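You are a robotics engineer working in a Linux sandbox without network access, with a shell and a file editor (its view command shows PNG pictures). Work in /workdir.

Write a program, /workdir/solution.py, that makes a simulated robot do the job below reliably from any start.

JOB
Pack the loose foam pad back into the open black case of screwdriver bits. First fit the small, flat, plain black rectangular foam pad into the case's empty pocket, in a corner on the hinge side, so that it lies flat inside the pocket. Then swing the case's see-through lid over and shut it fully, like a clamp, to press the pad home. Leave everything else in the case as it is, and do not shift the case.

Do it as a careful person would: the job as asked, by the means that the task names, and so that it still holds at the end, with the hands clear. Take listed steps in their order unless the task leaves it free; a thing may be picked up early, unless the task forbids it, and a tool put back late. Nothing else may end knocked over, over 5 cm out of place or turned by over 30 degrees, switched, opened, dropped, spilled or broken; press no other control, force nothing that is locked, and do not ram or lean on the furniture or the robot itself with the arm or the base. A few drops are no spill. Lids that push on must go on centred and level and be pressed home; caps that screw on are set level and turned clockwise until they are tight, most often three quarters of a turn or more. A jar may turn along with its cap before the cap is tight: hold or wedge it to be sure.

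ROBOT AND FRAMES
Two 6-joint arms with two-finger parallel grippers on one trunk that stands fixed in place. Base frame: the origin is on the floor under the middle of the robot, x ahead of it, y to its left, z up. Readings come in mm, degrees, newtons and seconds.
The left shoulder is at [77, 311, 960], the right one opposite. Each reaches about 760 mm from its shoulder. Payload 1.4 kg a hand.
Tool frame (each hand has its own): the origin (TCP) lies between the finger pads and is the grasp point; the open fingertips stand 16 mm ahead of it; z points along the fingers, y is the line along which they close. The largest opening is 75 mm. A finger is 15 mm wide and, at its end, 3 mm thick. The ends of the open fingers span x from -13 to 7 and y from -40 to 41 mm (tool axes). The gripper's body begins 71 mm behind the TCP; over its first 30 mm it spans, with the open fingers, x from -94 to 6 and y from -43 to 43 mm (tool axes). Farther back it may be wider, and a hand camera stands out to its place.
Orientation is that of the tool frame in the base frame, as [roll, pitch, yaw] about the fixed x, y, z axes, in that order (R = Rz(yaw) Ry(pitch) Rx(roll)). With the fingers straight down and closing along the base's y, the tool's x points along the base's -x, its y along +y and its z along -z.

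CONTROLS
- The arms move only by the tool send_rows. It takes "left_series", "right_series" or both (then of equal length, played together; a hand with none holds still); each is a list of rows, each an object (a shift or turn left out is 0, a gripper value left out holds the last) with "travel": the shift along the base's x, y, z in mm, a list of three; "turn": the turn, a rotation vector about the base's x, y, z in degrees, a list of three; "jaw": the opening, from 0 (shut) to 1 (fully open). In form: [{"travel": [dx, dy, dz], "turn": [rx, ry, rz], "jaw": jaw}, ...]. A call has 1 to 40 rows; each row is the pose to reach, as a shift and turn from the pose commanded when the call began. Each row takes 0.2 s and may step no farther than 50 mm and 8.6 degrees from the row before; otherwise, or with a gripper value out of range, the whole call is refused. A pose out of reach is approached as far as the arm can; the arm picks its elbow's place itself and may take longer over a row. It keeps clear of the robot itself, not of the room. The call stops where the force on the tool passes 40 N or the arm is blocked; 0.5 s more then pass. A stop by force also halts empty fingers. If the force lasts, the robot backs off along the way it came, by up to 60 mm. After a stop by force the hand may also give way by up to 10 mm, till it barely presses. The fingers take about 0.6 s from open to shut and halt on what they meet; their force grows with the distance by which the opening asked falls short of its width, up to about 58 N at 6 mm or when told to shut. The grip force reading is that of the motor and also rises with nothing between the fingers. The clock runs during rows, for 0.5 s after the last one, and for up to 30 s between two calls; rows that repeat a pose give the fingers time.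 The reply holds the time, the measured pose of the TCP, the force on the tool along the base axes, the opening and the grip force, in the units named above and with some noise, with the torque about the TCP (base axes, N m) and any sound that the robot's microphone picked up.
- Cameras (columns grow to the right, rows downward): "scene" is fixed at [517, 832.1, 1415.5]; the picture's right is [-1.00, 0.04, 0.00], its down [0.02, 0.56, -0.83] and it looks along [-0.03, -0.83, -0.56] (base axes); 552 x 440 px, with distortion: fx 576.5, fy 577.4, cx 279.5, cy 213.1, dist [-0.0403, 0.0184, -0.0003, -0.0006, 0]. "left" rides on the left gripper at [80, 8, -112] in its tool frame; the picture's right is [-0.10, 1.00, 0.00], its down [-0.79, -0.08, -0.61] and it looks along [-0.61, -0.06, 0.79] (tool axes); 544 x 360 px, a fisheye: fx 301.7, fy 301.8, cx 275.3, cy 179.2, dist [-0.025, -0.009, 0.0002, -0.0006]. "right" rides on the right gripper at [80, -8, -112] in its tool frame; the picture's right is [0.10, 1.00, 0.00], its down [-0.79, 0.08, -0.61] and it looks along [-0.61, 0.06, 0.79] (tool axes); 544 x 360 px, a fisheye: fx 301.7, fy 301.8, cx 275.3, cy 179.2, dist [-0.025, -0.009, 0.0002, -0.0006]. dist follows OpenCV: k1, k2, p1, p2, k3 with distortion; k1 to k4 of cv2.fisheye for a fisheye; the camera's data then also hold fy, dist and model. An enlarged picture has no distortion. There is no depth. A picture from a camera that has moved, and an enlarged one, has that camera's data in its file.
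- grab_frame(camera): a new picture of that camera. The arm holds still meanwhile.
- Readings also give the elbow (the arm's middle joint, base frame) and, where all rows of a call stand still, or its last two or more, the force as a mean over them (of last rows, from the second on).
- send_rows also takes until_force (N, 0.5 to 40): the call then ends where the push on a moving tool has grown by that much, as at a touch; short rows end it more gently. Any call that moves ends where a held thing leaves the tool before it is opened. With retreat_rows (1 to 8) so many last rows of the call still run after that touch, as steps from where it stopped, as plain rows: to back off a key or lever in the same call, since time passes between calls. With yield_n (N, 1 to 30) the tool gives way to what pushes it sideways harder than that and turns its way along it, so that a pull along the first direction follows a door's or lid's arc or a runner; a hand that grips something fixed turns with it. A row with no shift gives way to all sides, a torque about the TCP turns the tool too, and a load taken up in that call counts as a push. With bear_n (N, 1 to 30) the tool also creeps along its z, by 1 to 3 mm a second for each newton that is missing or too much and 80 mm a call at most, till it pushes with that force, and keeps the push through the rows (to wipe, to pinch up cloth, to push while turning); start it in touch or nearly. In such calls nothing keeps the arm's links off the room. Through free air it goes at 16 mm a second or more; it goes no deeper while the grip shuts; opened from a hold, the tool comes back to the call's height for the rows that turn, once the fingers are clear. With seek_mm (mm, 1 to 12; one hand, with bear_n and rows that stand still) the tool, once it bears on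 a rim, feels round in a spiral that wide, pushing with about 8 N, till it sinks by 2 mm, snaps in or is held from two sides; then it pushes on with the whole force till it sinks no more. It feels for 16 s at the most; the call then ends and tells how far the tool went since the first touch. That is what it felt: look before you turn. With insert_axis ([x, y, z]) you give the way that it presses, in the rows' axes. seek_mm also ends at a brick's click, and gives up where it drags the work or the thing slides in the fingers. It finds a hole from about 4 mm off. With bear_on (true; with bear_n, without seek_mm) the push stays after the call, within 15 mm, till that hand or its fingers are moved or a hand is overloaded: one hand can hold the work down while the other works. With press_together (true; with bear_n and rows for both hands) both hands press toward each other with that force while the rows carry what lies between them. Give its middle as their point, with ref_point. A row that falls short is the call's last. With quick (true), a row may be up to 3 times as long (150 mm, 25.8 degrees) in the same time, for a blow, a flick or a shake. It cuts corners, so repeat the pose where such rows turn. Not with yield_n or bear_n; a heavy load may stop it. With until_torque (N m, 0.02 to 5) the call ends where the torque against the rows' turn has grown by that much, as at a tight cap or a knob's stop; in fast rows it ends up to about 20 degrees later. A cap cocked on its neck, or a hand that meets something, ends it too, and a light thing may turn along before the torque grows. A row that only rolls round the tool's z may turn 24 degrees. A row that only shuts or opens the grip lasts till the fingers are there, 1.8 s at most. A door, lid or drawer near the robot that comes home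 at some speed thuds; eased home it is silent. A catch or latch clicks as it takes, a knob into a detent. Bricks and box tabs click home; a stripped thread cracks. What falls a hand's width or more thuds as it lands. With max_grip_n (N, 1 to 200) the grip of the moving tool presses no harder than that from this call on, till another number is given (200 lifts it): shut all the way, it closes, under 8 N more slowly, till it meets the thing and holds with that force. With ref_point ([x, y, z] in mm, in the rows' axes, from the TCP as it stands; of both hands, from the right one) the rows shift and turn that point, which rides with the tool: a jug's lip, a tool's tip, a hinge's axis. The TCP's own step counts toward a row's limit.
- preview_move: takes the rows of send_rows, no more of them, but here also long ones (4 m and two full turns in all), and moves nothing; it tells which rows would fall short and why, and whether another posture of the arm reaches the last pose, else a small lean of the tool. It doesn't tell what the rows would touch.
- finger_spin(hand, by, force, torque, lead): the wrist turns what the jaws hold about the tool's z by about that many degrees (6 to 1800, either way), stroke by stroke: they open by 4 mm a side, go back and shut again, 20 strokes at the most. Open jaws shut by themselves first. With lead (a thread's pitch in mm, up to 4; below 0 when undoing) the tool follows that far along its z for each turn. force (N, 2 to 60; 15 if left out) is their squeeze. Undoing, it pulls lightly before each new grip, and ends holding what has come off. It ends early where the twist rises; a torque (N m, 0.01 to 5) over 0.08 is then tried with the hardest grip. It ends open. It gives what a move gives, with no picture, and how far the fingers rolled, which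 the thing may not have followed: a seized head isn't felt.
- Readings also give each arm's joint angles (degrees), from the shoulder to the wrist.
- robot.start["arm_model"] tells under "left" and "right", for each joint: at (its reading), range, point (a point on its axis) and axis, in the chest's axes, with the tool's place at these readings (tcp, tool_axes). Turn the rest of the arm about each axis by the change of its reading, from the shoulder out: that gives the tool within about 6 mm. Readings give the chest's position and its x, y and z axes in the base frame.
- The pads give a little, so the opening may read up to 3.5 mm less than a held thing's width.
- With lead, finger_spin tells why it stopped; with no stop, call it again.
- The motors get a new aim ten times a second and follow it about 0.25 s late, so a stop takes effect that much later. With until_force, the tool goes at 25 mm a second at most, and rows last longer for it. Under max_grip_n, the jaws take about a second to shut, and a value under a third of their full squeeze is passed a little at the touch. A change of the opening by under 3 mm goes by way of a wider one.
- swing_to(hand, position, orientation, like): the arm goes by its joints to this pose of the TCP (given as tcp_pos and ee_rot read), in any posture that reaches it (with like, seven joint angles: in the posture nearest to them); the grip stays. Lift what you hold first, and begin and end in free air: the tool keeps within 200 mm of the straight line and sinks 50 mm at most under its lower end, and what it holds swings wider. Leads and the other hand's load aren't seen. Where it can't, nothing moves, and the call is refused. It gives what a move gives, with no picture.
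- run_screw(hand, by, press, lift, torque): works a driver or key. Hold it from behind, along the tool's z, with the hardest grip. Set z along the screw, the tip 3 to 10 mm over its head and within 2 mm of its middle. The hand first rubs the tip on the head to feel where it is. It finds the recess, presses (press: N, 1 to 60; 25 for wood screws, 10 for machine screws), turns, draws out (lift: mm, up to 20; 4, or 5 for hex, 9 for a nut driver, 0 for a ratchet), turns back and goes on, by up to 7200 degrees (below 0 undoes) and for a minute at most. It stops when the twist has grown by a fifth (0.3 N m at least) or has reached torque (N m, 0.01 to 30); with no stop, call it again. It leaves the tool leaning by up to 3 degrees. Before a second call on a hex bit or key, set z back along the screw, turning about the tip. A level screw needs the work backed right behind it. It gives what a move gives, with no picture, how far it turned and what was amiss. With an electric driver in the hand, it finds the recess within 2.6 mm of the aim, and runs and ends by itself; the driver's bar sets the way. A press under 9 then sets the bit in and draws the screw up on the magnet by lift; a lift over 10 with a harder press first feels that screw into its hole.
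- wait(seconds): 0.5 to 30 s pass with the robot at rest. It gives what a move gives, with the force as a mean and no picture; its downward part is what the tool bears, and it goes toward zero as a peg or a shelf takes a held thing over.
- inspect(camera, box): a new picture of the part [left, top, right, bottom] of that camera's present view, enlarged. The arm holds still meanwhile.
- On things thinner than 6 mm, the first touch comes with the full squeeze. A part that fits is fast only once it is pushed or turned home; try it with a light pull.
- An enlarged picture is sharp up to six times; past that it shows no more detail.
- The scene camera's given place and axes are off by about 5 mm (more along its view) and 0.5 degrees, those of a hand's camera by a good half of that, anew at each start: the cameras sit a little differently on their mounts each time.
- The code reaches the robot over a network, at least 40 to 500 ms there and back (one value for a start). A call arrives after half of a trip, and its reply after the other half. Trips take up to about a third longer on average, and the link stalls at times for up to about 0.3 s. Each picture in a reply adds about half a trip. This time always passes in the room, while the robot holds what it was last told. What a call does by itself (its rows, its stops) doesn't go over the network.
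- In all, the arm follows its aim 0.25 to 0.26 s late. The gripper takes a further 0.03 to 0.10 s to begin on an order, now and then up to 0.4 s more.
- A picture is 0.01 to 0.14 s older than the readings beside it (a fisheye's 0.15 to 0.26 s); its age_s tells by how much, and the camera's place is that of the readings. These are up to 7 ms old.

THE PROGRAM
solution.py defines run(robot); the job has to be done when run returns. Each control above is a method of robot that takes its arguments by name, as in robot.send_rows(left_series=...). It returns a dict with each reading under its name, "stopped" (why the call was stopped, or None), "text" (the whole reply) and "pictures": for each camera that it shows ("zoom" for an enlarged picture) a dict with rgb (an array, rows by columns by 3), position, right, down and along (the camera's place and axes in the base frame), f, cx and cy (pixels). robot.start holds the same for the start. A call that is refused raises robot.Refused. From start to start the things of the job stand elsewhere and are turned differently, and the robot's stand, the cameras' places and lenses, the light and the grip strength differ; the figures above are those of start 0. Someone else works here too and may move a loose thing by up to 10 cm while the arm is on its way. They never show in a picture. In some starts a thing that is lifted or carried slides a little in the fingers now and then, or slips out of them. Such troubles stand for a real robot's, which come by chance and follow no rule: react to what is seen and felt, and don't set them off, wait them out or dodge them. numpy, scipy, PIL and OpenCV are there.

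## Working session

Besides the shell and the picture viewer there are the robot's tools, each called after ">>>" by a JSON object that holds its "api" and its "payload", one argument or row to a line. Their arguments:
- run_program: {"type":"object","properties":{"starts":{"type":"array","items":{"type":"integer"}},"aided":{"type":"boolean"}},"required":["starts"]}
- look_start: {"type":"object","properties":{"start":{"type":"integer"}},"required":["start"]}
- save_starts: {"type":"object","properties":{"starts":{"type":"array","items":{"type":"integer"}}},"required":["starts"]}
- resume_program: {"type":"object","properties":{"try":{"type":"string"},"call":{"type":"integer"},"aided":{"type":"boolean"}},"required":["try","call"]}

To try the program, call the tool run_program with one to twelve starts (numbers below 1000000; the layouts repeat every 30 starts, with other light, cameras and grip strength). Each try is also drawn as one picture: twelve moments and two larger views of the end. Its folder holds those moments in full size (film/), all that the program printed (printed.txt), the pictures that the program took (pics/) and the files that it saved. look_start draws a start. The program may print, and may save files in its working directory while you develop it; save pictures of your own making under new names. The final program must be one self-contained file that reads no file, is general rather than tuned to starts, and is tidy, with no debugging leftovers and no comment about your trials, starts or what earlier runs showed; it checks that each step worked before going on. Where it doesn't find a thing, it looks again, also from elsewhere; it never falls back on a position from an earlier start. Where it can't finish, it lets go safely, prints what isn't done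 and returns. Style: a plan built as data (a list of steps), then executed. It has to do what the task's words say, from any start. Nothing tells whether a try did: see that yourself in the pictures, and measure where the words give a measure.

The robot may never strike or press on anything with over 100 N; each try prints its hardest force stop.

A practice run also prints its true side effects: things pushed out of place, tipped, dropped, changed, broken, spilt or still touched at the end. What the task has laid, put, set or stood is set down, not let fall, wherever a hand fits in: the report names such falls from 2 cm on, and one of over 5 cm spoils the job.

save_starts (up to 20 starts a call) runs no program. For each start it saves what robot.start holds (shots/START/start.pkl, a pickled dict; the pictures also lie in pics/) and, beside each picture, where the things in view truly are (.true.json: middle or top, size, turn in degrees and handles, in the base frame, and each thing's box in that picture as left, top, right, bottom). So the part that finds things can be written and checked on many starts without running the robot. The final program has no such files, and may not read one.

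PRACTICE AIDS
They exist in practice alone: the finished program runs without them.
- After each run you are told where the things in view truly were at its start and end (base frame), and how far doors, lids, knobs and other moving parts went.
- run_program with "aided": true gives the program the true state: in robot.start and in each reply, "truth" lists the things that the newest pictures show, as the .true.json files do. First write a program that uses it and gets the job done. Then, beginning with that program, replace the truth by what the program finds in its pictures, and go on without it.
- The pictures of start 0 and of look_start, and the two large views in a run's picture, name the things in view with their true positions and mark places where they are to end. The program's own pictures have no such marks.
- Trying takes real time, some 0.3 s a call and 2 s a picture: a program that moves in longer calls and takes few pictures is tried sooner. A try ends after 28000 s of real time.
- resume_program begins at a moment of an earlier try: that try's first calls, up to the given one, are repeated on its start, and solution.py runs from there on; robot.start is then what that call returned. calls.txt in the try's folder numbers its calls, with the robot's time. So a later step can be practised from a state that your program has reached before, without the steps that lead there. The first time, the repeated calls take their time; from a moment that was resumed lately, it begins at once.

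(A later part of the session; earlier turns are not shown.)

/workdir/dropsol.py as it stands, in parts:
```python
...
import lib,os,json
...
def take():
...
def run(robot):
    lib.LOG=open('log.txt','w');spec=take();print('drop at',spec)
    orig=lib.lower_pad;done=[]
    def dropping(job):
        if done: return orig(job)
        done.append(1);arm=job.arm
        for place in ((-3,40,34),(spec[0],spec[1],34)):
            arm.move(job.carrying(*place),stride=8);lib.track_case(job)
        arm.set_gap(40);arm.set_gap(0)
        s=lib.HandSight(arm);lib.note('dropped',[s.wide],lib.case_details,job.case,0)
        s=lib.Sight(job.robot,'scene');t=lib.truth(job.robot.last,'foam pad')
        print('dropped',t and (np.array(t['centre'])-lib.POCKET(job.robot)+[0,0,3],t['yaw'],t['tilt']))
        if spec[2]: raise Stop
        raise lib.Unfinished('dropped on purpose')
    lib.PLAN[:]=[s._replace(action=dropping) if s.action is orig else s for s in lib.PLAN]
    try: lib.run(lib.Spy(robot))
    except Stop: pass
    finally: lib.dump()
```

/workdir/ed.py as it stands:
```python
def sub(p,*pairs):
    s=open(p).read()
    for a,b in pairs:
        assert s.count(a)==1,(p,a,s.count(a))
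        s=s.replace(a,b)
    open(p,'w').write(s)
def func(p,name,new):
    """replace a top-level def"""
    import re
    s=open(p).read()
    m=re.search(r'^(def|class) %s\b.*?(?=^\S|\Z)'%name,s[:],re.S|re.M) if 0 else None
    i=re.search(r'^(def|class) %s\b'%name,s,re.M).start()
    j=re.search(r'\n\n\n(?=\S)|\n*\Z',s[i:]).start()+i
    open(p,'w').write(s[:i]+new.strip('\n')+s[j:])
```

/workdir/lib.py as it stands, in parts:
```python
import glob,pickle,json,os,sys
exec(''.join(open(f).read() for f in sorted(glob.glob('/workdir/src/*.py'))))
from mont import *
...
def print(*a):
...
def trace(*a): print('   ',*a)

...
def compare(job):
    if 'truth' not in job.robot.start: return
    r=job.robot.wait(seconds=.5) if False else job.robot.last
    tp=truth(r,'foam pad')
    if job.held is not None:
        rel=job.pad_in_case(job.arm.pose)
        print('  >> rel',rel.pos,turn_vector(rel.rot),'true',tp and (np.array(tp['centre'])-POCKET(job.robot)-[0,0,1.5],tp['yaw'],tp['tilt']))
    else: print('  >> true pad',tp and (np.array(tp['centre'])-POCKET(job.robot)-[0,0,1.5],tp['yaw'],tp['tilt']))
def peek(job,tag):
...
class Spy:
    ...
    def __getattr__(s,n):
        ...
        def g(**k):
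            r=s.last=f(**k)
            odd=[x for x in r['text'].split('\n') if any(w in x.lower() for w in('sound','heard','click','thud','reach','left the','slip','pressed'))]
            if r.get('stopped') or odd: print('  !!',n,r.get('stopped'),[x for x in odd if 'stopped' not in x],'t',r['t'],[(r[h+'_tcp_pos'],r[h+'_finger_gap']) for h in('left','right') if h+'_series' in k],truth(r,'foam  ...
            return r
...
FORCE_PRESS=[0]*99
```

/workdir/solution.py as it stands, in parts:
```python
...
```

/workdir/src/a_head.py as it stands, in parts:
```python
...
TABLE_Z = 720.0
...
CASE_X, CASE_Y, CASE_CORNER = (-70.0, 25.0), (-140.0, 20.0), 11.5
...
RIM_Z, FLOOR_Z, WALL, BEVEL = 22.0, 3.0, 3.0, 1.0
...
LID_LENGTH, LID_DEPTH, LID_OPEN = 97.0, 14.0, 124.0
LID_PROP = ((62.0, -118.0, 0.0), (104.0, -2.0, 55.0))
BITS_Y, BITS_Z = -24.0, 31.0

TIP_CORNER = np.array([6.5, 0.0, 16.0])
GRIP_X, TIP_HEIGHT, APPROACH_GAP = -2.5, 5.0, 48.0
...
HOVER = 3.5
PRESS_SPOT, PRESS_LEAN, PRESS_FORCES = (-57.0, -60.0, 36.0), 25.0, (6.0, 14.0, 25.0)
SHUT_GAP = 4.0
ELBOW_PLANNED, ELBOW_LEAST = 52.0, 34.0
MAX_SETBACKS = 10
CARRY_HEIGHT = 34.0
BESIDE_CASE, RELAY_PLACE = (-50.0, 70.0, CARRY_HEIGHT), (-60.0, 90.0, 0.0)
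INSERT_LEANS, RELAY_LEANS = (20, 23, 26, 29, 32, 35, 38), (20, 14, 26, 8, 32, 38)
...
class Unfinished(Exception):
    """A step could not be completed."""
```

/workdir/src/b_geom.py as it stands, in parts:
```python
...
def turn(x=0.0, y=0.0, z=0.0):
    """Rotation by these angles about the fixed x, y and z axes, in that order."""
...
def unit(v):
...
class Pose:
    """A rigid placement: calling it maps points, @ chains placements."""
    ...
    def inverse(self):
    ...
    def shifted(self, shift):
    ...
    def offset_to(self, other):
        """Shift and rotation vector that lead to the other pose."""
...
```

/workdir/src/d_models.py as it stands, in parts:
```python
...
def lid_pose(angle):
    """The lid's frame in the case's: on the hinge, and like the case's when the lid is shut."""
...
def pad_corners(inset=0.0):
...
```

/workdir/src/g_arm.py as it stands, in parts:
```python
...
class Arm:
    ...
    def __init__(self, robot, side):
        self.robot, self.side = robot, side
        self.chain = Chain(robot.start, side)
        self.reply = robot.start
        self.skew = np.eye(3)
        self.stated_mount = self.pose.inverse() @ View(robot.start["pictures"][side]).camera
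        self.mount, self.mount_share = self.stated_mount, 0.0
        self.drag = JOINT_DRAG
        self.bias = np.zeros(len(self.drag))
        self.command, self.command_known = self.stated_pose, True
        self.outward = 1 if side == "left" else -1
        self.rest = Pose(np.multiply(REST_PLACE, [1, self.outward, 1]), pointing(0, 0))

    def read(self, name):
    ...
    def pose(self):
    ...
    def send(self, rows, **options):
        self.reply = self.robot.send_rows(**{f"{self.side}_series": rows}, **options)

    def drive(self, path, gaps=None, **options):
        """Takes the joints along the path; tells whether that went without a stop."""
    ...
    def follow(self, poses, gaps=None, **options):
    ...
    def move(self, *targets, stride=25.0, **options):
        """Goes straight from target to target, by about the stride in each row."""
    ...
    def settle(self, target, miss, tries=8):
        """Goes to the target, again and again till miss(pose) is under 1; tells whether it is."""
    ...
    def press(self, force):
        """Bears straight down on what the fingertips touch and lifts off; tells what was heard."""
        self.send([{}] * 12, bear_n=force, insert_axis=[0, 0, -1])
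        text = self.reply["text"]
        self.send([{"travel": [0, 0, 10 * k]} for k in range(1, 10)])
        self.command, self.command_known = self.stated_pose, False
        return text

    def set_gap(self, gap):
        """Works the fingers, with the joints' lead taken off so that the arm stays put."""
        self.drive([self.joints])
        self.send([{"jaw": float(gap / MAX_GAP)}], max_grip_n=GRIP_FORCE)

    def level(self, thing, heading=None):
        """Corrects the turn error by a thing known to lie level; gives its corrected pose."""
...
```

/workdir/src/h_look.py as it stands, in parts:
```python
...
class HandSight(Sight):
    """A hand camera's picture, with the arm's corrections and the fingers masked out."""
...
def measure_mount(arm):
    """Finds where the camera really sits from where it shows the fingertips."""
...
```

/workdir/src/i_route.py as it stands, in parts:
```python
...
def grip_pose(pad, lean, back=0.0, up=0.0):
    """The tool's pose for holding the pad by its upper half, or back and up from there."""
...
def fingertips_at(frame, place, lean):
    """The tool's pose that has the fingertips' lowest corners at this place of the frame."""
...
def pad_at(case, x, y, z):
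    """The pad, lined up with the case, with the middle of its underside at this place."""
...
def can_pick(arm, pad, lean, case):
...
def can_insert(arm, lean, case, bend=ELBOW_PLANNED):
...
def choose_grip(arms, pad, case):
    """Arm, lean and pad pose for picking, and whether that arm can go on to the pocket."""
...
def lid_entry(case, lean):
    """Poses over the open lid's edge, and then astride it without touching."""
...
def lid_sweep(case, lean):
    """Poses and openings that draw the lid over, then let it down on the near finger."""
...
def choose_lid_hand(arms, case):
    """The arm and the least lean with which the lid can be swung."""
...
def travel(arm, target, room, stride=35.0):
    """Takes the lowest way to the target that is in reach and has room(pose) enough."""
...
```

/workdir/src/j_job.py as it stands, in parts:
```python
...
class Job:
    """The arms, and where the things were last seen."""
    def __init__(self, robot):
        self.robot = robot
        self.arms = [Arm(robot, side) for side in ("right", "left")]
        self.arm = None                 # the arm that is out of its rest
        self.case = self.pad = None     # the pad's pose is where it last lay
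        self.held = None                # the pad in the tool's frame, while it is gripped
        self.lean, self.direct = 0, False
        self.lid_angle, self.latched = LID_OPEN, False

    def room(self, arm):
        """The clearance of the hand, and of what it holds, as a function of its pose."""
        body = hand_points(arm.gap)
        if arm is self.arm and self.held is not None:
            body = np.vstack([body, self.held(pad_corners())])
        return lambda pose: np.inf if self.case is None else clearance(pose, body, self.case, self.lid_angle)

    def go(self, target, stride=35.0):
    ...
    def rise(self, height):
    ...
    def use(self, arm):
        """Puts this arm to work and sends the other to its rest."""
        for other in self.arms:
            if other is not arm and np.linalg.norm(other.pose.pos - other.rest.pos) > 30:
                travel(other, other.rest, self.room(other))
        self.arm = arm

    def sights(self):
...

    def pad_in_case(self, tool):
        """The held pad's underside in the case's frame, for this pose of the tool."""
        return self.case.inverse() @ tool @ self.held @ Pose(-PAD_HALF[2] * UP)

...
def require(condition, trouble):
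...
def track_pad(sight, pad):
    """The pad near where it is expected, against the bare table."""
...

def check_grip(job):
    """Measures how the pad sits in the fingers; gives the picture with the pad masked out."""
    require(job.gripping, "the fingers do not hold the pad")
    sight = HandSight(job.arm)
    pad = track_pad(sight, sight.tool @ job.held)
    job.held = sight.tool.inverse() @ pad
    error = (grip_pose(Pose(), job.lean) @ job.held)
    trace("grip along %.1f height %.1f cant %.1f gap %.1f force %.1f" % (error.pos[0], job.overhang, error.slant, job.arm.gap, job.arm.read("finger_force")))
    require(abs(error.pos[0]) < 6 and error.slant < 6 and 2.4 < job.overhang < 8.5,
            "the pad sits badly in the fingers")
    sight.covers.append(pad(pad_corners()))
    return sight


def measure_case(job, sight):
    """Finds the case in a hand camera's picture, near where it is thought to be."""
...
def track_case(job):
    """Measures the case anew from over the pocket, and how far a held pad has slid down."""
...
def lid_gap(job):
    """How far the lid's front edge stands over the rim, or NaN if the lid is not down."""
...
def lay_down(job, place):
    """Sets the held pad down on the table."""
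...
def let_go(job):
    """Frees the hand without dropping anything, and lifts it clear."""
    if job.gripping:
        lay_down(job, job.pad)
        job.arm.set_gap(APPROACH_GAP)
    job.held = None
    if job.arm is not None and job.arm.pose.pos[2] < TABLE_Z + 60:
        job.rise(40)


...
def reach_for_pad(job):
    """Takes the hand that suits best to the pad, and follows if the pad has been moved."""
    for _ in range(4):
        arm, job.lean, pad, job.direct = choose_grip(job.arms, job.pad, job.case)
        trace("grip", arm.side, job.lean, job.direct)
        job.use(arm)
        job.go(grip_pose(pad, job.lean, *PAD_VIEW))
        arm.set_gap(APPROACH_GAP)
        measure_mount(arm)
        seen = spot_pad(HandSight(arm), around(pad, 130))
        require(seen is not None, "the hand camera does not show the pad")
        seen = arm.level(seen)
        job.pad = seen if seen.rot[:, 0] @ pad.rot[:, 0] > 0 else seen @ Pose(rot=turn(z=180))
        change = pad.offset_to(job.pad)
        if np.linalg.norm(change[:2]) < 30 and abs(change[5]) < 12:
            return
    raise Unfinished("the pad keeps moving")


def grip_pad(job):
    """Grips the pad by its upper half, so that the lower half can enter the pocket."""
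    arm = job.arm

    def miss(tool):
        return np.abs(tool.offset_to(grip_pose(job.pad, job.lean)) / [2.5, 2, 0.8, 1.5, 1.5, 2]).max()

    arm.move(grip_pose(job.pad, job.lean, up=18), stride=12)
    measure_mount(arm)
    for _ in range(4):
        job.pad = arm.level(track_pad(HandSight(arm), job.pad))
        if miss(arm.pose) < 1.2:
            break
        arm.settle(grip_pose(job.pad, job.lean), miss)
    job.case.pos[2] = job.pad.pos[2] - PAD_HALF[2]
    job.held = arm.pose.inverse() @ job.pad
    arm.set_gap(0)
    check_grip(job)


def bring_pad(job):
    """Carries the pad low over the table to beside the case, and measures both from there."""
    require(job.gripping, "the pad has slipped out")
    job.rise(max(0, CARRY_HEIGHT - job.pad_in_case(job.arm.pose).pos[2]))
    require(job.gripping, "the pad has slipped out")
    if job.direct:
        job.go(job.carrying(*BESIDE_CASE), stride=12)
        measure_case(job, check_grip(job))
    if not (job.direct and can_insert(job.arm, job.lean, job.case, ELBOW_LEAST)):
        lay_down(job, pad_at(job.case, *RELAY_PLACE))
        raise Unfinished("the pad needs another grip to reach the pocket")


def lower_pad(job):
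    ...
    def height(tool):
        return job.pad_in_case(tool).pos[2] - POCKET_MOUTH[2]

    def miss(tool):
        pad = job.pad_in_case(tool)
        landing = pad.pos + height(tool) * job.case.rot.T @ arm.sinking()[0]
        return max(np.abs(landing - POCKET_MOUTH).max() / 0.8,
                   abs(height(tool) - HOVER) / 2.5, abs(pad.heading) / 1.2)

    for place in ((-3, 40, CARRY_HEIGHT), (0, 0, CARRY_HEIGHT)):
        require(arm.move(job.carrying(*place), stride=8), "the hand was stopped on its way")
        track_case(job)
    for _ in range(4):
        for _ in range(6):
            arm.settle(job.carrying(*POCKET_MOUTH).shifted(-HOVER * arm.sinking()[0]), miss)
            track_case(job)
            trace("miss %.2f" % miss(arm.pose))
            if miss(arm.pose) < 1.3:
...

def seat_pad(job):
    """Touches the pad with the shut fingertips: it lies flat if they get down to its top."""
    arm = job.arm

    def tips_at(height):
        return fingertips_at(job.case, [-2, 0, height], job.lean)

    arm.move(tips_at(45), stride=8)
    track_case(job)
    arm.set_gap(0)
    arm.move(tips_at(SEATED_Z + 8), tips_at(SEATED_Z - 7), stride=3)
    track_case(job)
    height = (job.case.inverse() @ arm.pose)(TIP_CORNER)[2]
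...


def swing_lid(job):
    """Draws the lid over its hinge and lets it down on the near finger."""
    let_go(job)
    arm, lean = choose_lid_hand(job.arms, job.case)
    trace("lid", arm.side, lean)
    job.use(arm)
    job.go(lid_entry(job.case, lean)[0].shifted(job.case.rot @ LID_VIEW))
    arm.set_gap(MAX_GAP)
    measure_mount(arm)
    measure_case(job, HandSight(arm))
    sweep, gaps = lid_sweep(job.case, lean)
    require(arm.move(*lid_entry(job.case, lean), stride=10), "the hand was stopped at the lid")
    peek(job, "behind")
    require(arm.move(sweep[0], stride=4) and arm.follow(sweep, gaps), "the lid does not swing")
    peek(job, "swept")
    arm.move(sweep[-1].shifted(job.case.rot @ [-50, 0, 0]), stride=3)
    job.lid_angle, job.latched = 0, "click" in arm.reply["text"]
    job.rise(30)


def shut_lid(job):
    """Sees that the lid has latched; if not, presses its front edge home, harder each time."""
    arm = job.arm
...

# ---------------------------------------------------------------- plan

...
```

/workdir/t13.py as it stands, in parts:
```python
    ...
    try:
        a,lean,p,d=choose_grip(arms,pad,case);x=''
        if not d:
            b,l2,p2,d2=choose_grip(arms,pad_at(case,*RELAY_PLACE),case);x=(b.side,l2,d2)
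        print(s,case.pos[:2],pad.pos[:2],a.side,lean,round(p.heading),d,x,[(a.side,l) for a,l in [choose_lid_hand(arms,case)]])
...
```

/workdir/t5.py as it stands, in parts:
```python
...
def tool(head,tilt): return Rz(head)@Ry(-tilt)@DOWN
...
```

```bash
cd /workdir; cat > t32.py <<'E'
from ed import *
sub('src/j_job.py',
("""        self.lean, self.direct = 0, False
""","""        self.lean, self.least_lean, self.direct = 0, 0, False
"""),
("""        for other in self.arms:
            if other is not arm and np.linalg.norm(other.pose.pos - other.rest.pos) > 30:
                travel(other, other.rest, self.room(other))
""","""        for other in self.arms:
            if other is not arm and np.linalg.norm(other.pose.pos - other.rest.pos) > 30:
                other.skew = np.eye(3)
                travel(other, other.rest, self.room(other))
"""),
("""    def pad_in_case(self, tool):
""","""    def tips_at(self, x, y, z):
        \"\"\"The tool's pose that brings the fingertips to this place of the case.\"\"\"
        return fingertips_at(self.case, [x, y, z], self.lean)

    def pad_in_case(self, tool):
"""),
)
func('src/j_job.py','check_grip','''
def measure_grip(job):
    """Measures how the pad sits in the fingers; gives the picture with the pad masked out."""
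    require(job.gripping, "the fingers do not hold the pad")
    sight = HandSight(job.arm)
    pad = track_pad(sight, sight.tool @ job.held)
    job.held = sight.tool.inverse() @ pad
    sight.covers.append(pad(pad_corners()))
    error = grip_pose(Pose(), job.lean) @ job.held
    trace("grip along %.1f height %.1f cant %.1f gap %.1f force %.1f" % (error.pos[0], job.overhang, error.slant, job.arm.gap, job.arm.read("finger_force")))
    require(abs(error.pos[0]) < 6 and error.slant < 6, "the pad sits askew in the fingers")
    return sight
''')
func('src/j_job.py','grip_pad','''
def check_room(job):
    choose_grip(job.arms, job.pad, job.case, job.least_lean)


def grip_pad(job):
    """Grips the pad by its upper half, so that the lower half can enter the pocket."""
    arm, higher = job.arm, 0.0

    def aim():
        return grip_pose(job.pad, job.lean, up=higher)

    def miss(tool):
        return np.abs(tool.offset_to(aim()) / [2.5, 2, 0.8, 1.5, 1.5, 2]).max()

    arm.move(aim().shifted(18 * UP), stride=12)
    measure_mount(arm)
    for tolerance in (1.3, 1.8, 2.3):
        arm.set_gap(APPROACH_GAP)
        for _ in range(4):
            job.pad = arm.level(track_pad(HandSight(arm), job.pad))
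            if miss(arm.pose) < 1.2:
                break
            arm.settle(aim(), miss)
        job.case.pos[2] = job.pad.pos[2] - PAD_HALF[2]
        job.held = arm.pose.inverse() @ job.pad
        arm.set_gap(0)
        measure_grip(job)
        if abs(job.overhang - TIP_HEIGHT) < tolerance:
            return
        higher = np.clip(higher + 0.7 * (TIP_HEIGHT - job.overhang), -2, 2.5)
    raise Unfinished("the fingers do not take the pad at the right height")
''')
sub('src/j_job.py',
("""choose_grip(job.arms, job.pad, job.case)
""","""choose_grip(job.arms, job.pad, job.case, job.least_lean)
"""),
("""        measure_case(job, check_grip(job))
    if not (job.direct and can_insert(job.arm, job.lean, job.case, ELBOW_LEAST)):
        lay_down(job, pad_at(job.case, *RELAY_PLACE))
        raise Unfinished("the pad needs another grip to reach the pocket")
""","""        measure_case(job, measure_grip(job))
        if not can_insert(job.arm, job.lean, job.case, ELBOW_LEAST):
            job.least_lean = min(job.lean + 1, INSERT_LEANS[-1])
        elif 2.4 < job.overhang < 8.5:
            return
    lay_down(job, pad_at(job.case, *RELAY_PLACE))
    raise Unfinished("the pad needs another grip")
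"""),
("((-3, 40, CARRY_HEIGHT), (0, 0, CARRY_HEIGHT))","((-3, 62, CARRY_HEIGHT), (0, 0, CARRY_HEIGHT))"),
)
func('src/j_job.py','seat_pad','''
def feel_height(job, spot):
    """How far down the shut fingertips get at this spot of the pocket."""
    job.arm.move(job.tips_at(*spot, CARRY_HEIGHT), job.tips_at(*spot, SEATED_Z - 7), stride=4)
    track_case(job)
    tips = (job.case.inverse() @ job.arm.pose)(TIP_CORNER)
    trace("seat tips at", tips)
    job.arm.move(job.tips_at(*spot, CARRY_HEIGHT), stride=6)
    return tips[2]


def seat_pad(job):
    """Touches the pad at two spots: it lies flat if the fingertips get down to its top at both."""
    job.arm.move(job.tips_at(-2, 0, HOVER_HEIGHT), stride=8)
    track_case(job)
    job.arm.set_gap(0)
    flat = any(all([abs(feel_height(job, spot) - SEATED_Z) < 3 for spot in FEEL_SPOTS]) for _ in range(2))
    job.arm.move(job.tips_at(-2, 0, HOVER_HEIGHT), stride=8)
    require(flat, "the pad does not lie flat in the pocket")
''')
func('src/j_job.py','swing_lid','''
def swing_lid(job):
    """Draws the lid over its hinge and lets it down on the near finger."""
    arm, lean = choose_lid_hand(job.arms, job.case)
    trace("lid", arm.side, lean)
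    job.use(arm)
    job.lid_angle = LID_OPEN
    job.go(lid_entry(job.case, lean)[0].shifted(job.case.rot @ LID_VIEW))
    arm.set_gap(MAX_GAP)
    measure_mount(arm)
    measure_case(job, HandSight(arm))
    lean = choose_lid_hand([arm], job.case)[1]
    trace("lid", arm.side, lean)
    sweep, gaps = lid_sweep(job.case, lean)
    require(arm.move(*lid_entry(job.case, lean), stride=10), "the hand was stopped at the lid")
    peek(job, "behind")
    require(arm.move(sweep[0], stride=4) and arm.follow(sweep, gaps), "the lid does not swing")
    peek(job, "swept")
    arm.move(sweep[-1].shifted(job.case.rot @ [-50, 0, 0]), stride=3)
    job.latched = "click" in arm.reply["text"]
    job.rise(30)
''')
E
grep -n "def shut_lid" -A26 src/j_job.py | head -5; cp -r src bak/src_025pre
```

```text
313:def shut_lid(job):
314-    """Sees that the lid has latched; if not, presses its front edge home, harder each time."""
315-    arm = job.arm
316-
317-    def tips_over(height):
```

```bash
cd /workdir; python t32.py && cat > t33.py <<'E'
from ed import *
sub('src/j_job.py',
("""    job.lid_angle = LID_OPEN
    job.go(lid_entry""","""    job.go(lid_entry"""),
("""        self.lid_angle, self.latched = LID_OPEN, False
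""",""),
("clearance(pose, body, self.case, self.lid_angle)","clearance(pose, body, self.case)"),
("""    require(arm.move(sweep[0], stride=4) and""","""    arm.clicked = False
    require(arm.move(sweep[0], stride=4) and"""),
("""    job.latched = "click" in arm.reply["text"]
""",""),
("""    if job.arm is not None and job.arm.pose.pos[2] < TABLE_Z + 60:
        job.rise(40)
""","""    if job.arm is not None and job.arm.pose.pos[2] < TABLE_Z + 70:
        job.rise(TABLE_Z + 80 - job.arm.pose.pos[2])
"""),
)
func('src/j_job.py','shut_lid','''
def shut_lid(job):
    """Unless the latch has clicked, presses the lid's front edge home, harder each time."""
    arm, job.lean = job.arm, PRESS_LEAN
    forces = list(PRESS_FORCES)
    if FORCE_PRESS.pop(): arm.clicked = False  # dev
    while not arm.clicked:
        job.go(job.tips_at(*PRESS_SPOT, SHUT_Z + 40), stride=12)
        arm.set_gap(0)
        gap = lid_gap(job)
        require(not np.isnan(gap), "the lid has not come down")
        if gap < SHUT_GAP and len(forces) < len(PRESS_FORCES):
            return
        require(forces, "the lid does not shut fully")
        arm.move(job.tips_at(*PRESS_SPOT, SHUT_Z + 3 + max(gap, 0)), stride=8)
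        arm.press(forces.pop(0))
        peek(job, "pressed")
''')
s=open('src/j_job.py').read()
i=s.index('# ---------------------------------------------------------------- plan')
s=s[:i]+'''# ---------------------------------------------------------------- remedies for a fallen pad

def approach_case(job):
    """Brings a hand to beside the case, measures the case from there and shuts the fingers."""
    arm, job.lean = choose_pocket_hand(job.arms, job.case)
    job.use(arm)
    job.go(job.tips_at(*BESIDE_CASE[:2], HOVER_HEIGHT))
    arm.set_gap(APPROACH_GAP)
    measure_mount(arm)
    measure_case(job, HandSight(arm))
    arm.set_gap(0)


def rake(job, start, end, height):
    """Draws the shut fingertips from one spot of the case's frame to another, at this height."""
    arm = job.arm
    job.go(job.tips_at(*start, HOVER_HEIGHT), stride=12)
    arm.move(job.tips_at(*start, height + 12), stride=8)
    track_case(job)
    down = job.tips_at(*start, height)
    arm.settle(down, lambda tool: abs(tool.pos[2] - down.pos[2]), tries=3)
    trace("rake from", (job.case.inverse() @ arm.pose)(TIP_CORNER))
    arm.move(job.tips_at(*end, height), stride=4)
    peek(job, "raked")
    compare(job)


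def drag_pad_clear(job):
    """Presses on a pad that lies too near the case for the fingers, and drags it away."""
    spot = job.case.inverse()(job.pad.pos)[:2]
    way = unit(np.minimum(RELAY_PLACE[:2] - spot, [0, np.inf]))
    approach_case(job)
    rake(job, spot + 4 * way, spot + 50 * way, DRAG_Z)


def rake_off_case(job):
    """Rakes over the pocket's outer wall, so that a pad caught on it falls flat on the table."""
    rake(job, (-2, -8), (-2, 60), RAKE_Z)


# ---------------------------------------------------------------- plan

Step = namedtuple("Step", "aim action resume_at remedy", defaults=[None])

PLAN = [
    Step("find the case", find_case, "find the case"),
    Step("find the pad", find_pad, "feel that the pad lies flat", remedy=approach_case),
    Step("find room to grip the pad", check_room, "find the case", remedy=drag_pad_clear),
    Step("reach for the pad", reach_for_pad, "find the case"),
    Step("grip the pad", grip_pad, "find the case"),
    Step("bring the pad to the case", bring_pad, "find the case"),
    Step("lower the pad into the pocket", lower_pad, "bring the pad to the case"),
    Step("let go of the pad", release_pad, "let go of the pad"),
    Step("feel that the pad lies flat", seat_pad, "find the case", remedy=rake_off_case),
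    Step("look at the case afresh", find_case, "look at the case afresh"),
    Step("swing the lid over", swing_lid, "look at the case afresh"),
    Step("shut the lid fully", shut_lid, "look at the case afresh"),
    Step("take the hands away", withdraw, "take the hands away"),
]


def attempt(job, aim, action):
    trace("==", aim, action.__name__)
    try:
        action(job)
    except (Unfinished, job.robot.Refused) as trouble:
        print(f"{aim}: {trouble}")
        return False
    return True


def run(robot):
    """Works through the plan; a failed step gets its remedy, and work resumes where it says."""
    job = Job(robot)
    aims = [step.aim for step in PLAN]
    index = setbacks = 0
    while index < len(PLAN) and setbacks <= MAX_SETBACKS:
        step = PLAN[index]
        if attempt(job, step.aim, step.action):
            index += 1
        else:
            setbacks += 1
            mended = step.remedy is None or attempt(job, step.aim, step.remedy)
            index = aims.index(step.resume_at) if mended else 0
    if index < len(PLAN):
        attempt(job, aims[-1], withdraw)
        print("Not done:", "; ".join(aims[index:-1] or aims[-1:]))
'''
open('src/j_job.py','w').write(s)
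func('src/i_route.py','clearance','''
def clearance(tool, body, case):
    """How far the tool's body keeps from the case, its lid (open or shut) and the prop behind it."""
    points = (case.inverse() @ tool)(body)
    boxes = [(points, (CASE_X[0], CASE_Y[0] - 20, 0), (CASE_X[1], CASE_Y[1], SHUT_Z)),
             (points, *LID_PROP),
             (lid_pose(LID_OPEN).inverse()(points), (-LID_LENGTH - 3, -80, -8), (0, 80, LID_DEPTH))]
    return min(np.linalg.norm(p - np.clip(p, low, high), axis=1).min() for p, low, high in boxes)
''')
func('src/i_route.py','choose_grip','''
def choose_grip(arms, pad, case, least_lean):
    """Arm, lean and pad pose for picking, and whether that arm can go on to the pocket."""
    pads = [pad, pad @ Pose(rot=turn(z=180))]
    direct_leans = [lean for lean in INSERT_LEANS if lean >= least_lean]
    for direct, leans in ((True, direct_leans), (False, RELAY_LEANS)):
        for lean in leans:
            for arm in arms:
                if (can_insert(arm, lean, case) if direct
                        else can_pick(arm, pad_at(case, *RELAY_PLACE), lean, case)):
                    for turned in pads:
                        if can_pick(arm, turned, lean, case):
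                            return arm, lean, turned, direct
    raise Unfinished("neither hand can grip the pad where it lies")


def choose_pocket_hand(arms, case):
    """The arm and the least lean with which the pocket can be reached."""
    for lean in INSERT_LEANS:
        for arm in arms:
            if can_insert(arm, lean, case):
                return arm, lean
    raise Unfinished("neither hand can reach the pocket")
''')
sub('src/g_arm.py',
("""        self.outward = 1 if""","""        self.clicked = False
        self.outward = 1 if"""),
("""rows}, **options)
""","""rows}, **options)
        self.clicked |= "click" in self.reply["text"]
"""),
("""touch and lifts off; tells what was heard.""","""touch, and lifts off."""),
("""        text = self.reply["text"]
""",""),
("""        return text
""",""),
("""        self.drive([self.joints])
""","""        j0 = self.joints  # dev
        self.drive([self.joints])
        trace("lead off", self.joints - j0, "bias", self.bias, "drag", self.drag)
"""),
)
sub('src/a_head.py',
("BITS_Y, BITS_Z = -24.0, 31.0\n","SHUT_Z = RIM_Z + LID_DEPTH\n"),
("(-57.0, -60.0, 36.0), 25.0","(-57.0, -60.0), 25.0"),
("MAX_SETBACKS = 10\nCARRY_HEIGHT = 34.0\n","MAX_SETBACKS = 12\nCARRY_HEIGHT, HOVER_HEIGHT = 34.0, 45.0\nFEEL_SPOTS = ((-6.0, -4.0), (2.0, 4.0))\nRAKE_Z, DRAG_Z = 26.0, 4.0\n"),
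)
sub('lib.py',("job.held is not None:\n        rel","job.held is not None and job.gripping:\n        rel"),
("odd=[x for x in r['text'].split('\\n') if any(w in x.lower() for w in('sound','heard','click','thud','reach','left the','slip','pressed'))]",
 "odd=[x for x in r['text'].split('\\n') if any(w in x.lower() for w in('sound','heard','click','thud','reach','left the','slip','pressed')) and len(x)<200]"))
sub('dropsol.py',("((-3,40,34),","((-3,62,34),"),("print('dropped',","lib.print('dropped',"),("print('drop at'","lib.print('drop at'"))
sub('t13.py',("choose_grip(arms,pad,case)","choose_grip(arms,pad,case,0)"),("RELAY_PLACE),case)","RELAY_PLACE),case,0)"))
E
python t33.py; cat > build.py <<'E'
import glob,re
s=''.join(open(f).read() for f in sorted(glob.glob('/workdir/src/*.py')))
s=''.join(l for l in s.splitlines(True) if not re.match(r'\s*(note|trace|peek|compare)\(',l) and not l.rstrip().endswith('# dev'))
s=re.sub(r'\n{4,}','\n\n\n',s).rstrip()+'\n'
compile(s,'solution.py','exec')
open('/workdir/final.py','w').write(s)
print(len(s.splitlines()),'lines; longest',max(map(len,s.splitlines())))
E
python build.py; python -m pyflakes final.py 2>&1 | head; OMP_NUM_THREADS=1 python t13.py | cut -c1-120; grep -n "Dev\|FORCE_PRESS" final.py
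```

```text
1270 lines; longest 108
python3.13: No module named pyflakes
0 [592. -40.] [560. 192.] left 20 -44 False ('right', 35, True) [('right', 30)]
1 [542. -40.] [486.  39.] right 23 63 True  [('right', 20)]
2 [542. -40.] [555. 242.] left 35 -43 True  [('right', 20)]
3 [492. -90.] [485. 139.] right 35 19 True  [('right', 8)]
4 [592. -40.] [510. 196.] left 20 -58 False ('right', 35, True) [('right', 30)]
5 [542. -90.] [521.  -6.] right 29 -33 True  [('right', 16)]
6 [542.  10.] [514. 245.] left 26 -70 True  [('right', 24)]
7 [492. -40.] [471. 242.] left 26 -37 True  [('right', 8)]
8 [542. -90.] [457.  83.] right 38 -24 True  [('right', 16)]
9 [542. -90.] [468. 124.] right 35 4 True  [('right', 16)]
10 [542.  10.] [553. 239.] left 26 84 True  [('right', 24)]
11 [542. -40.] [459. 183.] left 35 70 True  [('right', 20)]
12 [542. -90.] [490. 101.] right 38 -6 True  [('right', 16)]
13 [592.  10.] [589. 187.] left 38 41 True  [('right', 30)]
14 [492. -40.] [394. 152.] right 23 63 True  [('right', 8)]
15 [542.  10.] [552. 183.] left 26 10 True  [('right', 24)]
16 [592. -90.] [557.  39.] left 26 -17 False ('right', 29, True) [('right', 27)]
17 [492. -40.] [417. 112.] left 26 -56 True  [('right', 8)]
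18 [542.  10.] [494. 279.] left 26 60 True  [('right', 24)]
19 [492.  10.] [478. 260.] left 20 -10 True  [('right', 12)]
20 [542. -90.] [544. 147.] left 20 44 False ('right', 20, True) [('right', 16)]
21 [592. -90.] [471. -49.] right 29 66 True  [('right', 27)]
22 [542. -90.] [423.  47.] right 20 -43 True  [('right', 16)]
23 [492. -90.] [444. 140.] left 35 -14 True  [('right', 8)]
24 [492. -90.] [392.  86.] right 20 37 True  [('right', 8)]
25 [492. -40.] [462. 135.] left 26 1 True  [('right', 8)]
26 [492. -90.] [500. 116.] left 35 -97 True  [('right', 8)]
27 [542. -40.] [505. 161.] left 35 -28 True  [('right', 20)]
28 [492.  10.] [329. 181.] left 20 45 True  [('right', 12)]
29 [542. -40.] [395.  52.] right 23 18 True  [('right', 20)]
```

```bash
cd /workdir; rm -f locks/*; echo '[[-2,30,0],[-1,17,0],[-1,12,0],[-2,6,0],[-2,42,0],[0,0,0]]' > drops.json; cp dropsol.py solution.py
```

```text
(no output)
```

>>> {"api": "run_program", "payload": {
  "starts": [12,13,19,22,24,26],
  "aided": true
}}

```text
start 12: the program ran to its end; ended at 341 s after 194 calls; force stops 0; side effects: none; picture: runs/025_start12/film.png
truly, at the start (base frame, mm): foam pad middle [490.0, 101.0, 724.0], turned 84.0 degrees; bit case pocket top [542.0, -90.0, 723.0], turned -90.0 degrees; bit case lid middle [607.0, -150.0, 778.0], turned to 123.8 degrees (shut 0.0, open 180.0); blue brush middle [370.0, 513.0, 723.0], turned -82.0 degrees; plastic spudger middle [410.0, 510.0, 722.0], turned -94.0 degrees; alcohol pad middle [490.0, 500.0, 734.0], turned -90.0 degrees; microfibre cloth middle [424.0, 698.0, 721.0]; small opening pick middle [490.0, -89.0, 733.0], turned -90.0 degrees; bit magnetiser middle [497.0, -90.0, 727.0], turned -90.0 degrees; bit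 case middle [521.0, -160.0, 731.0], turned -90.0 degrees; power adapter middle [625.0, -150.0, 749.0], turned 0.0 degrees; star pillow middle [663.0, 745.0, 755.0]
truly, at the end (base frame, mm): foam pad middle [540.0, -88.0, 727.0], turned 90.0 degrees; bit case pocket top [541.0, -89.0, 723.0], turned -90.0 degrees; bit case lid middle [517.0, -149.0, 753.0], turned to -0.0 degrees (shut 0.0, open 180.0); blue brush middle [370.0, 513.0, 723.0], turned -82.0 degrees; plastic spudger middle [410.0, 510.0, 722.0], turned -94.0 degrees; alcohol pad middle [490.0, 500.0, 734.0], turned -90.0 degrees; flat bit middle [482.0, -220.0, 737.0], turned -90.0 degrees; flat bit middle [482.0, -212.0, 737.0], turned -90.0 degrees; flat bit middle [494.0, -220.0, 737.0], turned -90.0 degrees; square bit middle [482.0, -204.0, 737.0], turned -90.0 degrees; flat bit middle [494.0, -212.0, 737.0], turned -90.0 degrees; square bit middle [482.0, -196.0, 737.0], turned -90.0 degrees; flat bit middle [507.0, -220.0, 737.0], turned -90.0 degrees; square bit middle [494.0, -204.0, 737.0], turned -90.0 degrees; flat bit middle [507.0, -212.0, 737.0], turned -90.0 degrees; square bit middle [482.0, -188.0, 737.0], turned -90.0 degrees
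truly, parts that move: bit case lid turns from 0 (shut) to 180 (open) degrees: 123.8 at the start, -0 to 123.9 on the way, -0 at the end
drop at [-1, 12, 0]
bring the pad to the case: the pad needs another grip
dropped (array([-1., 12., 26.]), 88.0, 3)
lower the pad into the pocket: dropped on purpose
bring the pad to the case: the pad has slipped out
find the pad: no camera shows the pad

start 13: the program ran to its end; ended at 219 s after 119 calls; force stops 0; side effects: none; picture: runs/025_start13/film.png
truly, at the start (base frame, mm): foam pad middle [589.0, 187.0, 724.0], turned -49.0 degrees; bit case pocket top [592.0, 10.0, 723.0], turned -90.0 degrees; bit case lid middle [657.0, -50.0, 778.0], turned to 123.8 degrees (shut 0.0, open 180.0); bit case middle [571.0, -60.0, 731.0], turned -90.0 degrees; small opening pick middle [540.0, 11.0, 733.0], turned -90.0 degrees; bit magnetiser middle [547.0, 10.0, 727.0], turned -90.0 degrees; power adapter middle [675.0, -50.0, 749.0], turned 0.0 degrees
truly, at the end (base frame, mm): foam pad middle [594.0, 10.0, 727.0], turned -90.0 degrees; bit case pocket top [593.0, 10.0, 723.0], turned -90.0 degrees; bit case lid middle [569.0, -50.0, 753.0], turned to -0.0 degrees (shut 0.0, open 180.0); blue brush middle [420.0, 613.0, 723.0], turned -82.0 degrees; plastic spudger middle [460.0, 610.0, 722.0], turned -94.0 degrees; alcohol pad middle [540.0, 600.0, 734.0], turned -90.0 degrees; flat bit middle [533.0, -120.0, 737.0], turned -90.0 degrees; flat bit middle [533.0, -112.0, 737.0], turned -90.0 degrees; flat bit middle [545.0, -120.0, 737.0], turned -90.0 degrees; square bit middle [533.0, -104.0, 737.0], turned -90.0 degrees; flat bit middle [545.0, -112.0, 737.0], turned -90.0 degrees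; flat bit middle [558.0, -120.0, 737.0], turned -90.0 degrees; laptop battery middle [430.0, -740.0, 728.0], turned -89.0 degrees; square bit middle [533.0, -96.0, 737.0], turned -90.0 degrees
truly, parts that move: bit case lid turns from 0 (shut) to 180 (open) degrees: 123.8 at the start, -0 to 123.8 on the way, -0 at the end; near controller right stick turns from -22 (shut) to 22 (open) degrees: -0 at the start, -0 to -0 on the way, -0 at the end; near controller left stick turns from -22 (shut) to 22 (open) degrees: -0 at the start, -0 to -0 on the way, -0 at the end
drop at [0, 0, 0]
dropped (array([ 5.,  2., 26.]), -90.0, 0)
lower the pad into the pocket: dropped on purpose
bring the pad to the case: the pad has slipped out
find the pad: no camera shows the pad

start 19: the program ran to its end; ended at 689 s after 351 calls; force stops 0; side effects: none; picture: runs/025_start19/film.png
truly, at the start (base frame, mm): foam pad middle [478.0, 260.0, 724.0], turned 80.0 degrees; bit case pocket top [492.0, 10.0, 723.0], turned -90.0 degrees; bit case lid middle [557.0, -50.0, 778.0], turned to 123.8 degrees (shut 0.0, open 180.0); blue brush middle [320.0, 613.0, 723.0], turned -82.0 degrees; bit case middle [471.0, -60.0, 731.0], turned -90.0 degrees; plastic spudger middle [360.0, 610.0, 722.0], turned -94.0 degrees; small opening pick middle [440.0, 11.0, 733.0], turned -90.0 degrees; bit magnetiser middle [447.0, 10.0, 727.0], turned -90.0 degrees; alcohol pad middle [440.0, 600.0, 734.0], turned -90.0 degrees; power adapter middle [575.0, -50.0, 749.0], turned 0.0 degrees; microfibre cloth middle [374.0, 798.0, 721.0]
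truly, at the end (base frame, mm): foam pad middle [494.0, 75.0, 724.0], turned -91.0 degrees; bit case pocket top [495.0, 11.0, 723.0], turned -91.0 degrees; bit case lid middle [558.0, -50.0, 778.0], turned to 124.3 degrees (shut 0.0, open 180.0); alcohol pad middle [440.0, 600.0, 734.0], turned -90.0 degrees; flat bit middle [433.0, -118.0, 737.0], turned -91.0 degrees; flat bit middle [445.0, -118.0, 737.0], turned -91.0 degrees; flat bit middle [433.0, -110.0, 737.0], turned -91.0 degrees; flat bit middle [458.0, -119.0, 737.0], turned -91.0 degrees; flat bit middle [446.0, -110.0, 737.0], turned -91.0 degrees; square bit middle [434.0, -102.0, 737.0], turned -91.0 degrees; flat bit middle [470.0, -119.0, 737.0], turned -91.0 degrees; flat bit middle [458.0, -111.0, 737.0], turned -91.0 degrees; square bit middle [446.0, -102.0, 737.0], turned -91.0 degrees; solid state drive middle [420.0, -700.0, 727.0], turned -92.0 degrees; square bit middle [434.0, -94.0, 737.0], turned -91.0 degrees; flat bit middle [482.0, -119.0, 737.0], turned -91.0 degrees
truly, parts that move: bit case lid turns from 0 (shut) to 180 (open) degrees: 123.8 at the start, 123.3 to 124.3 on the way, 124.3 at the end
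drop at [-2, 30, 0]
grip the pad: the pad is not where it should be
dropped (array([ 1., 32., 15.]), 90.0, 50)
lower the pad into the pocket: dropped on purpose
bring the pad to the case: the pad has slipped out
find the pad: no camera shows the pad
feel that the pad lies flat: the pad does not lie flat in the pocket
feel that the pad lies flat: the right arm cannot reach [497.  54. 758.]
find the pad: no camera shows the pad
feel that the pad lies flat: the pad does not lie flat in the pocket
feel that the pad lies flat: the right arm cannot reach [497.  54. 758.]
find the pad: no camera shows the pad
feel that the pad lies flat: the pad does not lie flat in the pocket
feel that the pad lies flat: the right arm cannot reach [501.  48. 756.]
find the pad: no camera shows the pad
feel that the pad lies flat: the pad does not lie flat in the pocket
feel that the pad lies flat: the right arm cannot reach [502.  46. 756.]
find the pad: no camera shows the pad
feel that the pad lies flat: the pad does not lie flat in the pocket
Not done: find the case; find the pad; find room to grip the pad; reach for the pad; grip the pad; bring the pad to the case; lower the pad into the pocket; let go of the pad; feel that the pad lies flat; look at the case afresh; swing the lid over; shut the lid fully

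start 22: the program ran to its end; ended at 388 s after 194 calls; force stops 0; side effects: none; picture: runs/025_start22/film.png
truly, at the start (base frame, mm): foam pad middle [423.0, 47.0, 724.0], turned -133.0 degrees; bit case pocket top [542.0, -90.0, 723.0], turned -90.0 degrees; bit case lid middle [607.0, -150.0, 778.0], turned to 123.8 degrees (shut 0.0, open 180.0); square bit middle [483.0, -189.0, 737.0], turned -90.0 degrees; square bit middle [495.0, -197.0, 737.0], turned -90.0 degrees; flat bit middle [495.0, -213.0, 737.0], turned -90.0 degrees; square bit middle [507.0, -189.0, 737.0], turned -90.0 degrees; square bit middle [507.0, -197.0, 737.0], turned -90.0 degrees; flat bit middle [507.0, -213.0, 737.0], turned -90.0 degrees; flat bit middle [507.0, -221.0, 737.0], turned -90.0 degrees; star bit middle [507.0, -157.0, 737.0], turned -90.0 degrees; star bit middle [508.0, -141.0, 737.0], turned -90.0 degrees; square bit middle [520.0, -197.0, 737.0], turned -90.0 degrees; hex bit middle [520.0, -181.0, 737.0], turned -90.0 degrees; flat bit middle [520.0, -213.0, 737.0], turned -90.0 degrees; flat bit middle [520.0, -221.0, 737.0], turned -90.0 degrees
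truly, at the end (base frame, mm): foam pad middle [538.0, -89.0, 727.0], turned 89.0 degrees; bit case pocket top [539.0, -91.0, 723.0], turned -91.0 degrees; bit case lid middle [515.0, -150.0, 753.0], turned to -0.0 degrees (shut 0.0, open 180.0); blue brush middle [370.0, 513.0, 723.0], turned -82.0 degrees; plastic spudger middle [410.0, 510.0, 722.0], turned -94.0 degrees; alcohol pad middle [490.0, 500.0, 734.0], turned -90.0 degrees; flat bit middle [478.0, -221.0, 737.0], turned -91.0 degrees; flat bit middle [478.0, -213.0, 737.0], turned -91.0 degrees; flat bit middle [491.0, -221.0, 737.0], turned -91.0 degrees; square bit middle [479.0, -205.0, 737.0], turned -91.0 degrees; flat bit middle [491.0, -213.0, 737.0], turned -91.0 degrees; flat bit middle [503.0, -221.0, 737.0], turned -91.0 degrees; square bit middle [479.0, -197.0, 737.0], turned -91.0 degrees; square bit middle [491.0, -205.0, 737.0], turned -91.0 degrees; flat bit middle [503.0, -213.0, 737.0], turned -91.0 degrees; square bit middle [479.0, -189.0, 737.0], turned -91.0 degrees
truly, parts that move: bit case lid turns from 0 (shut) to 180 (open) degrees: 123.8 at the start, -0 to 123.9 on the way, -0 at the end
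drop at [-1, 17, 0]
grip the pad: the fingers do not take the pad at the right height
dropped (array([-3., 15., 26.]), 90.0, 3)
lower the pad into the pocket: dropped on purpose
bring the pad to the case: the pad has slipped out
find the pad: no camera shows the pad

start 24: the program ran to its end; ended at 374 s after 230 calls; force stops 0; side effects: none; picture: runs/025_start24/film.png
truly, at the start (base frame, mm): foam pad middle [392.0, 86.0, 724.0], turned -53.0 degrees; bit case pocket top [492.0, -90.0, 723.0], turned -90.0 degrees; bit case lid middle [557.0, -150.0, 778.0], turned to 123.8 degrees (shut 0.0, open 180.0); bit case middle [471.0, -160.0, 731.0], turned -90.0 degrees; small opening pick middle [440.0, -89.0, 733.0], turned -90.0 degrees; bit magnetiser middle [447.0, -90.0, 727.0], turned -90.0 degrees; power adapter middle [575.0, -150.0, 749.0], turned 0.0 degrees
truly, at the end (base frame, mm): foam pad middle [492.0, -89.0, 727.0], turned -90.0 degrees; bit case pocket top [493.0, -90.0, 723.0], turned -90.0 degrees; bit case lid middle [469.0, -150.0, 753.0], turned to -0.0 degrees (shut 0.0, open 180.0); blue brush middle [320.0, 513.0, 723.0], turned -82.0 degrees; plastic spudger middle [360.0, 510.0, 722.0], turned -94.0 degrees; alcohol pad middle [440.0, 500.0, 734.0], turned -90.0 degrees; flat bit middle [433.0, -220.0, 737.0], turned -90.0 degrees; flat bit middle [433.0, -212.0, 737.0], turned -90.0 degrees; flat bit middle [445.0, -221.0, 737.0], turned -90.0 degrees; square bit middle [433.0, -204.0, 737.0], turned -90.0 degrees; flat bit middle [445.0, -213.0, 737.0], turned -90.0 degrees; flat bit middle [458.0, -221.0, 737.0], turned -90.0 degrees; square bit middle [433.0, -196.0, 737.0], turned -90.0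 degrees; square bit middle [445.0, -205.0, 737.0], turned -90.0 degrees; flat bit middle [458.0, -213.0, 737.0], turned -90.0 degrees; flat bit middle [470.0, -221.0, 737.0], turned -90.0 degrees
truly, parts that move: bit case lid turns from 0 (shut) to 180 (open) degrees: 123.8 at the start, -0 to 123.8 on the way, -0 at the end
drop at [-2, 42, 0]
dropped (array([-2., 44.,  4.]), -90.0, 0)
lower the pad into the pocket: dropped on purpose
bring the pad to the case: the pad has slipped out
find room to grip the pad: neither hand can grip the pad where it lies
find room to grip the pad: neither hand can grip the pad where it lies
find room to grip the pad: neither hand can grip the pad where it lies

start 26: the program ran to its end; ended at 700 s after 329 calls; force stops 0; side effects: bit case was pushed out of place; picture: runs/025_start26/film.png
truly, at the start (base frame, mm): foam pad middle [500.0, 116.0, 724.0], turned 173.0 degrees; bit case pocket top [492.0, -90.0, 723.0], turned -90.0 degrees; bit case lid middle [557.0, -150.0, 778.0], turned to 123.8 degrees (shut 0.0, open 180.0); plastic spudger middle [360.0, 510.0, 722.0], turned -94.0 degrees; alcohol pad middle [440.0, 500.0, 734.0], turned -90.0 degrees; blue brush middle [320.0, 513.0, 723.0], turned -82.0 degrees; bit case middle [471.0, -160.0, 731.0], turned -90.0 degrees; small opening pick middle [440.0, -89.0, 733.0], turned -90.0 degrees; bit magnetiser middle [447.0, -90.0, 727.0], turned -90.0 degrees; microfibre cloth middle [374.0, 698.0, 721.0]; power adapter middle [575.0, -150.0, 749.0], turned 0.0 degrees; star pillow middle [613.0, 745.0, 755.0]; dropper cap middle [743.0, 288.0, 789.0], turned 0.0 degrees
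truly, at the end (base frame, mm): foam pad middle [506.0, -2.0, 747.0], turned -33.0 degrees; bit case pocket top [508.0, 13.0, 723.0], turned -95.0 degrees; bit case lid middle [567.0, -52.0, 778.0], turned to 124.7 degrees (shut 0.0, open 180.0); blue brush middle [320.0, 513.0, 723.0], turned -82.0 degrees; plastic spudger middle [360.0, 510.0, 722.0], turned -94.0 degrees; alcohol pad middle [440.0, 500.0, 734.0], turned -90.0 degrees; flat bit middle [437.0, -113.0, 737.0], turned -95.0 degrees; microfibre cloth middle [374.0, 698.0, 721.0]; flat bit middle [450.0, -114.0, 737.0], turned -94.0 degrees; flat bit middle [438.0, -105.0, 737.0], turned -95.0 degrees; flat bit middle [462.0, -115.0, 737.0], turned -95.0 degrees; flat bit middle [451.0, -106.0, 737.0], turned -94.0 degrees; flat bit middle [474.0, -116.0, 737.0], turned -95.0 degrees; square bit middle [439.0, -97.0, 737.0], turned -94.0 degrees; flat bit middle [463.0, -107.0, 737.0], turned -95.0 degrees; square bit middle [451.0, -98.0, 737.0], turned -94.0 degrees
truly, parts that move: bit case lid turns from 0 (shut) to 180 (open) degrees: 123.8 at the start, 116.1 to 124.9 on the way, 124.7 at the end; near controller right stick turns from -22 (shut) to 22 (open) degrees: -0 at the start, -0 to -0 on the way, -0 at the end; near controller left stick turns from -22 (shut) to 22 (open) degrees: -0 at the start, -0 to -0 on the way, -0 at the end
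drop at [-2, 6, 0]
dropped (array([-2.,  6., 26.]), 90.0, 2)
lower the pad into the pocket: dropped on purpose
bring the pad to the case: the pad has slipped out
find the pad: no camera shows the pad
feel that the pad lies flat: the pad does not lie flat in the pocket
find the pad: no camera shows the pad
feel that the pad lies flat: the hand camera has lost the case
feel that the pad lies flat: the hand camera has lost the case
find the pad: no camera shows the pad
feel that the pad lies flat: the pad does not lie flat in the pocket
find the pad: no camera shows the pad
feel that the pad lies flat: the pad does not lie flat in the pocket
find the pad: no camera shows the pad
feel that the pad lies flat: the pad does not lie flat in the pocket
find the pad: no camera shows the pad
Not done: feel that the pad lies flat; look at the case afresh; swing the lid over; shut the lid fully
```

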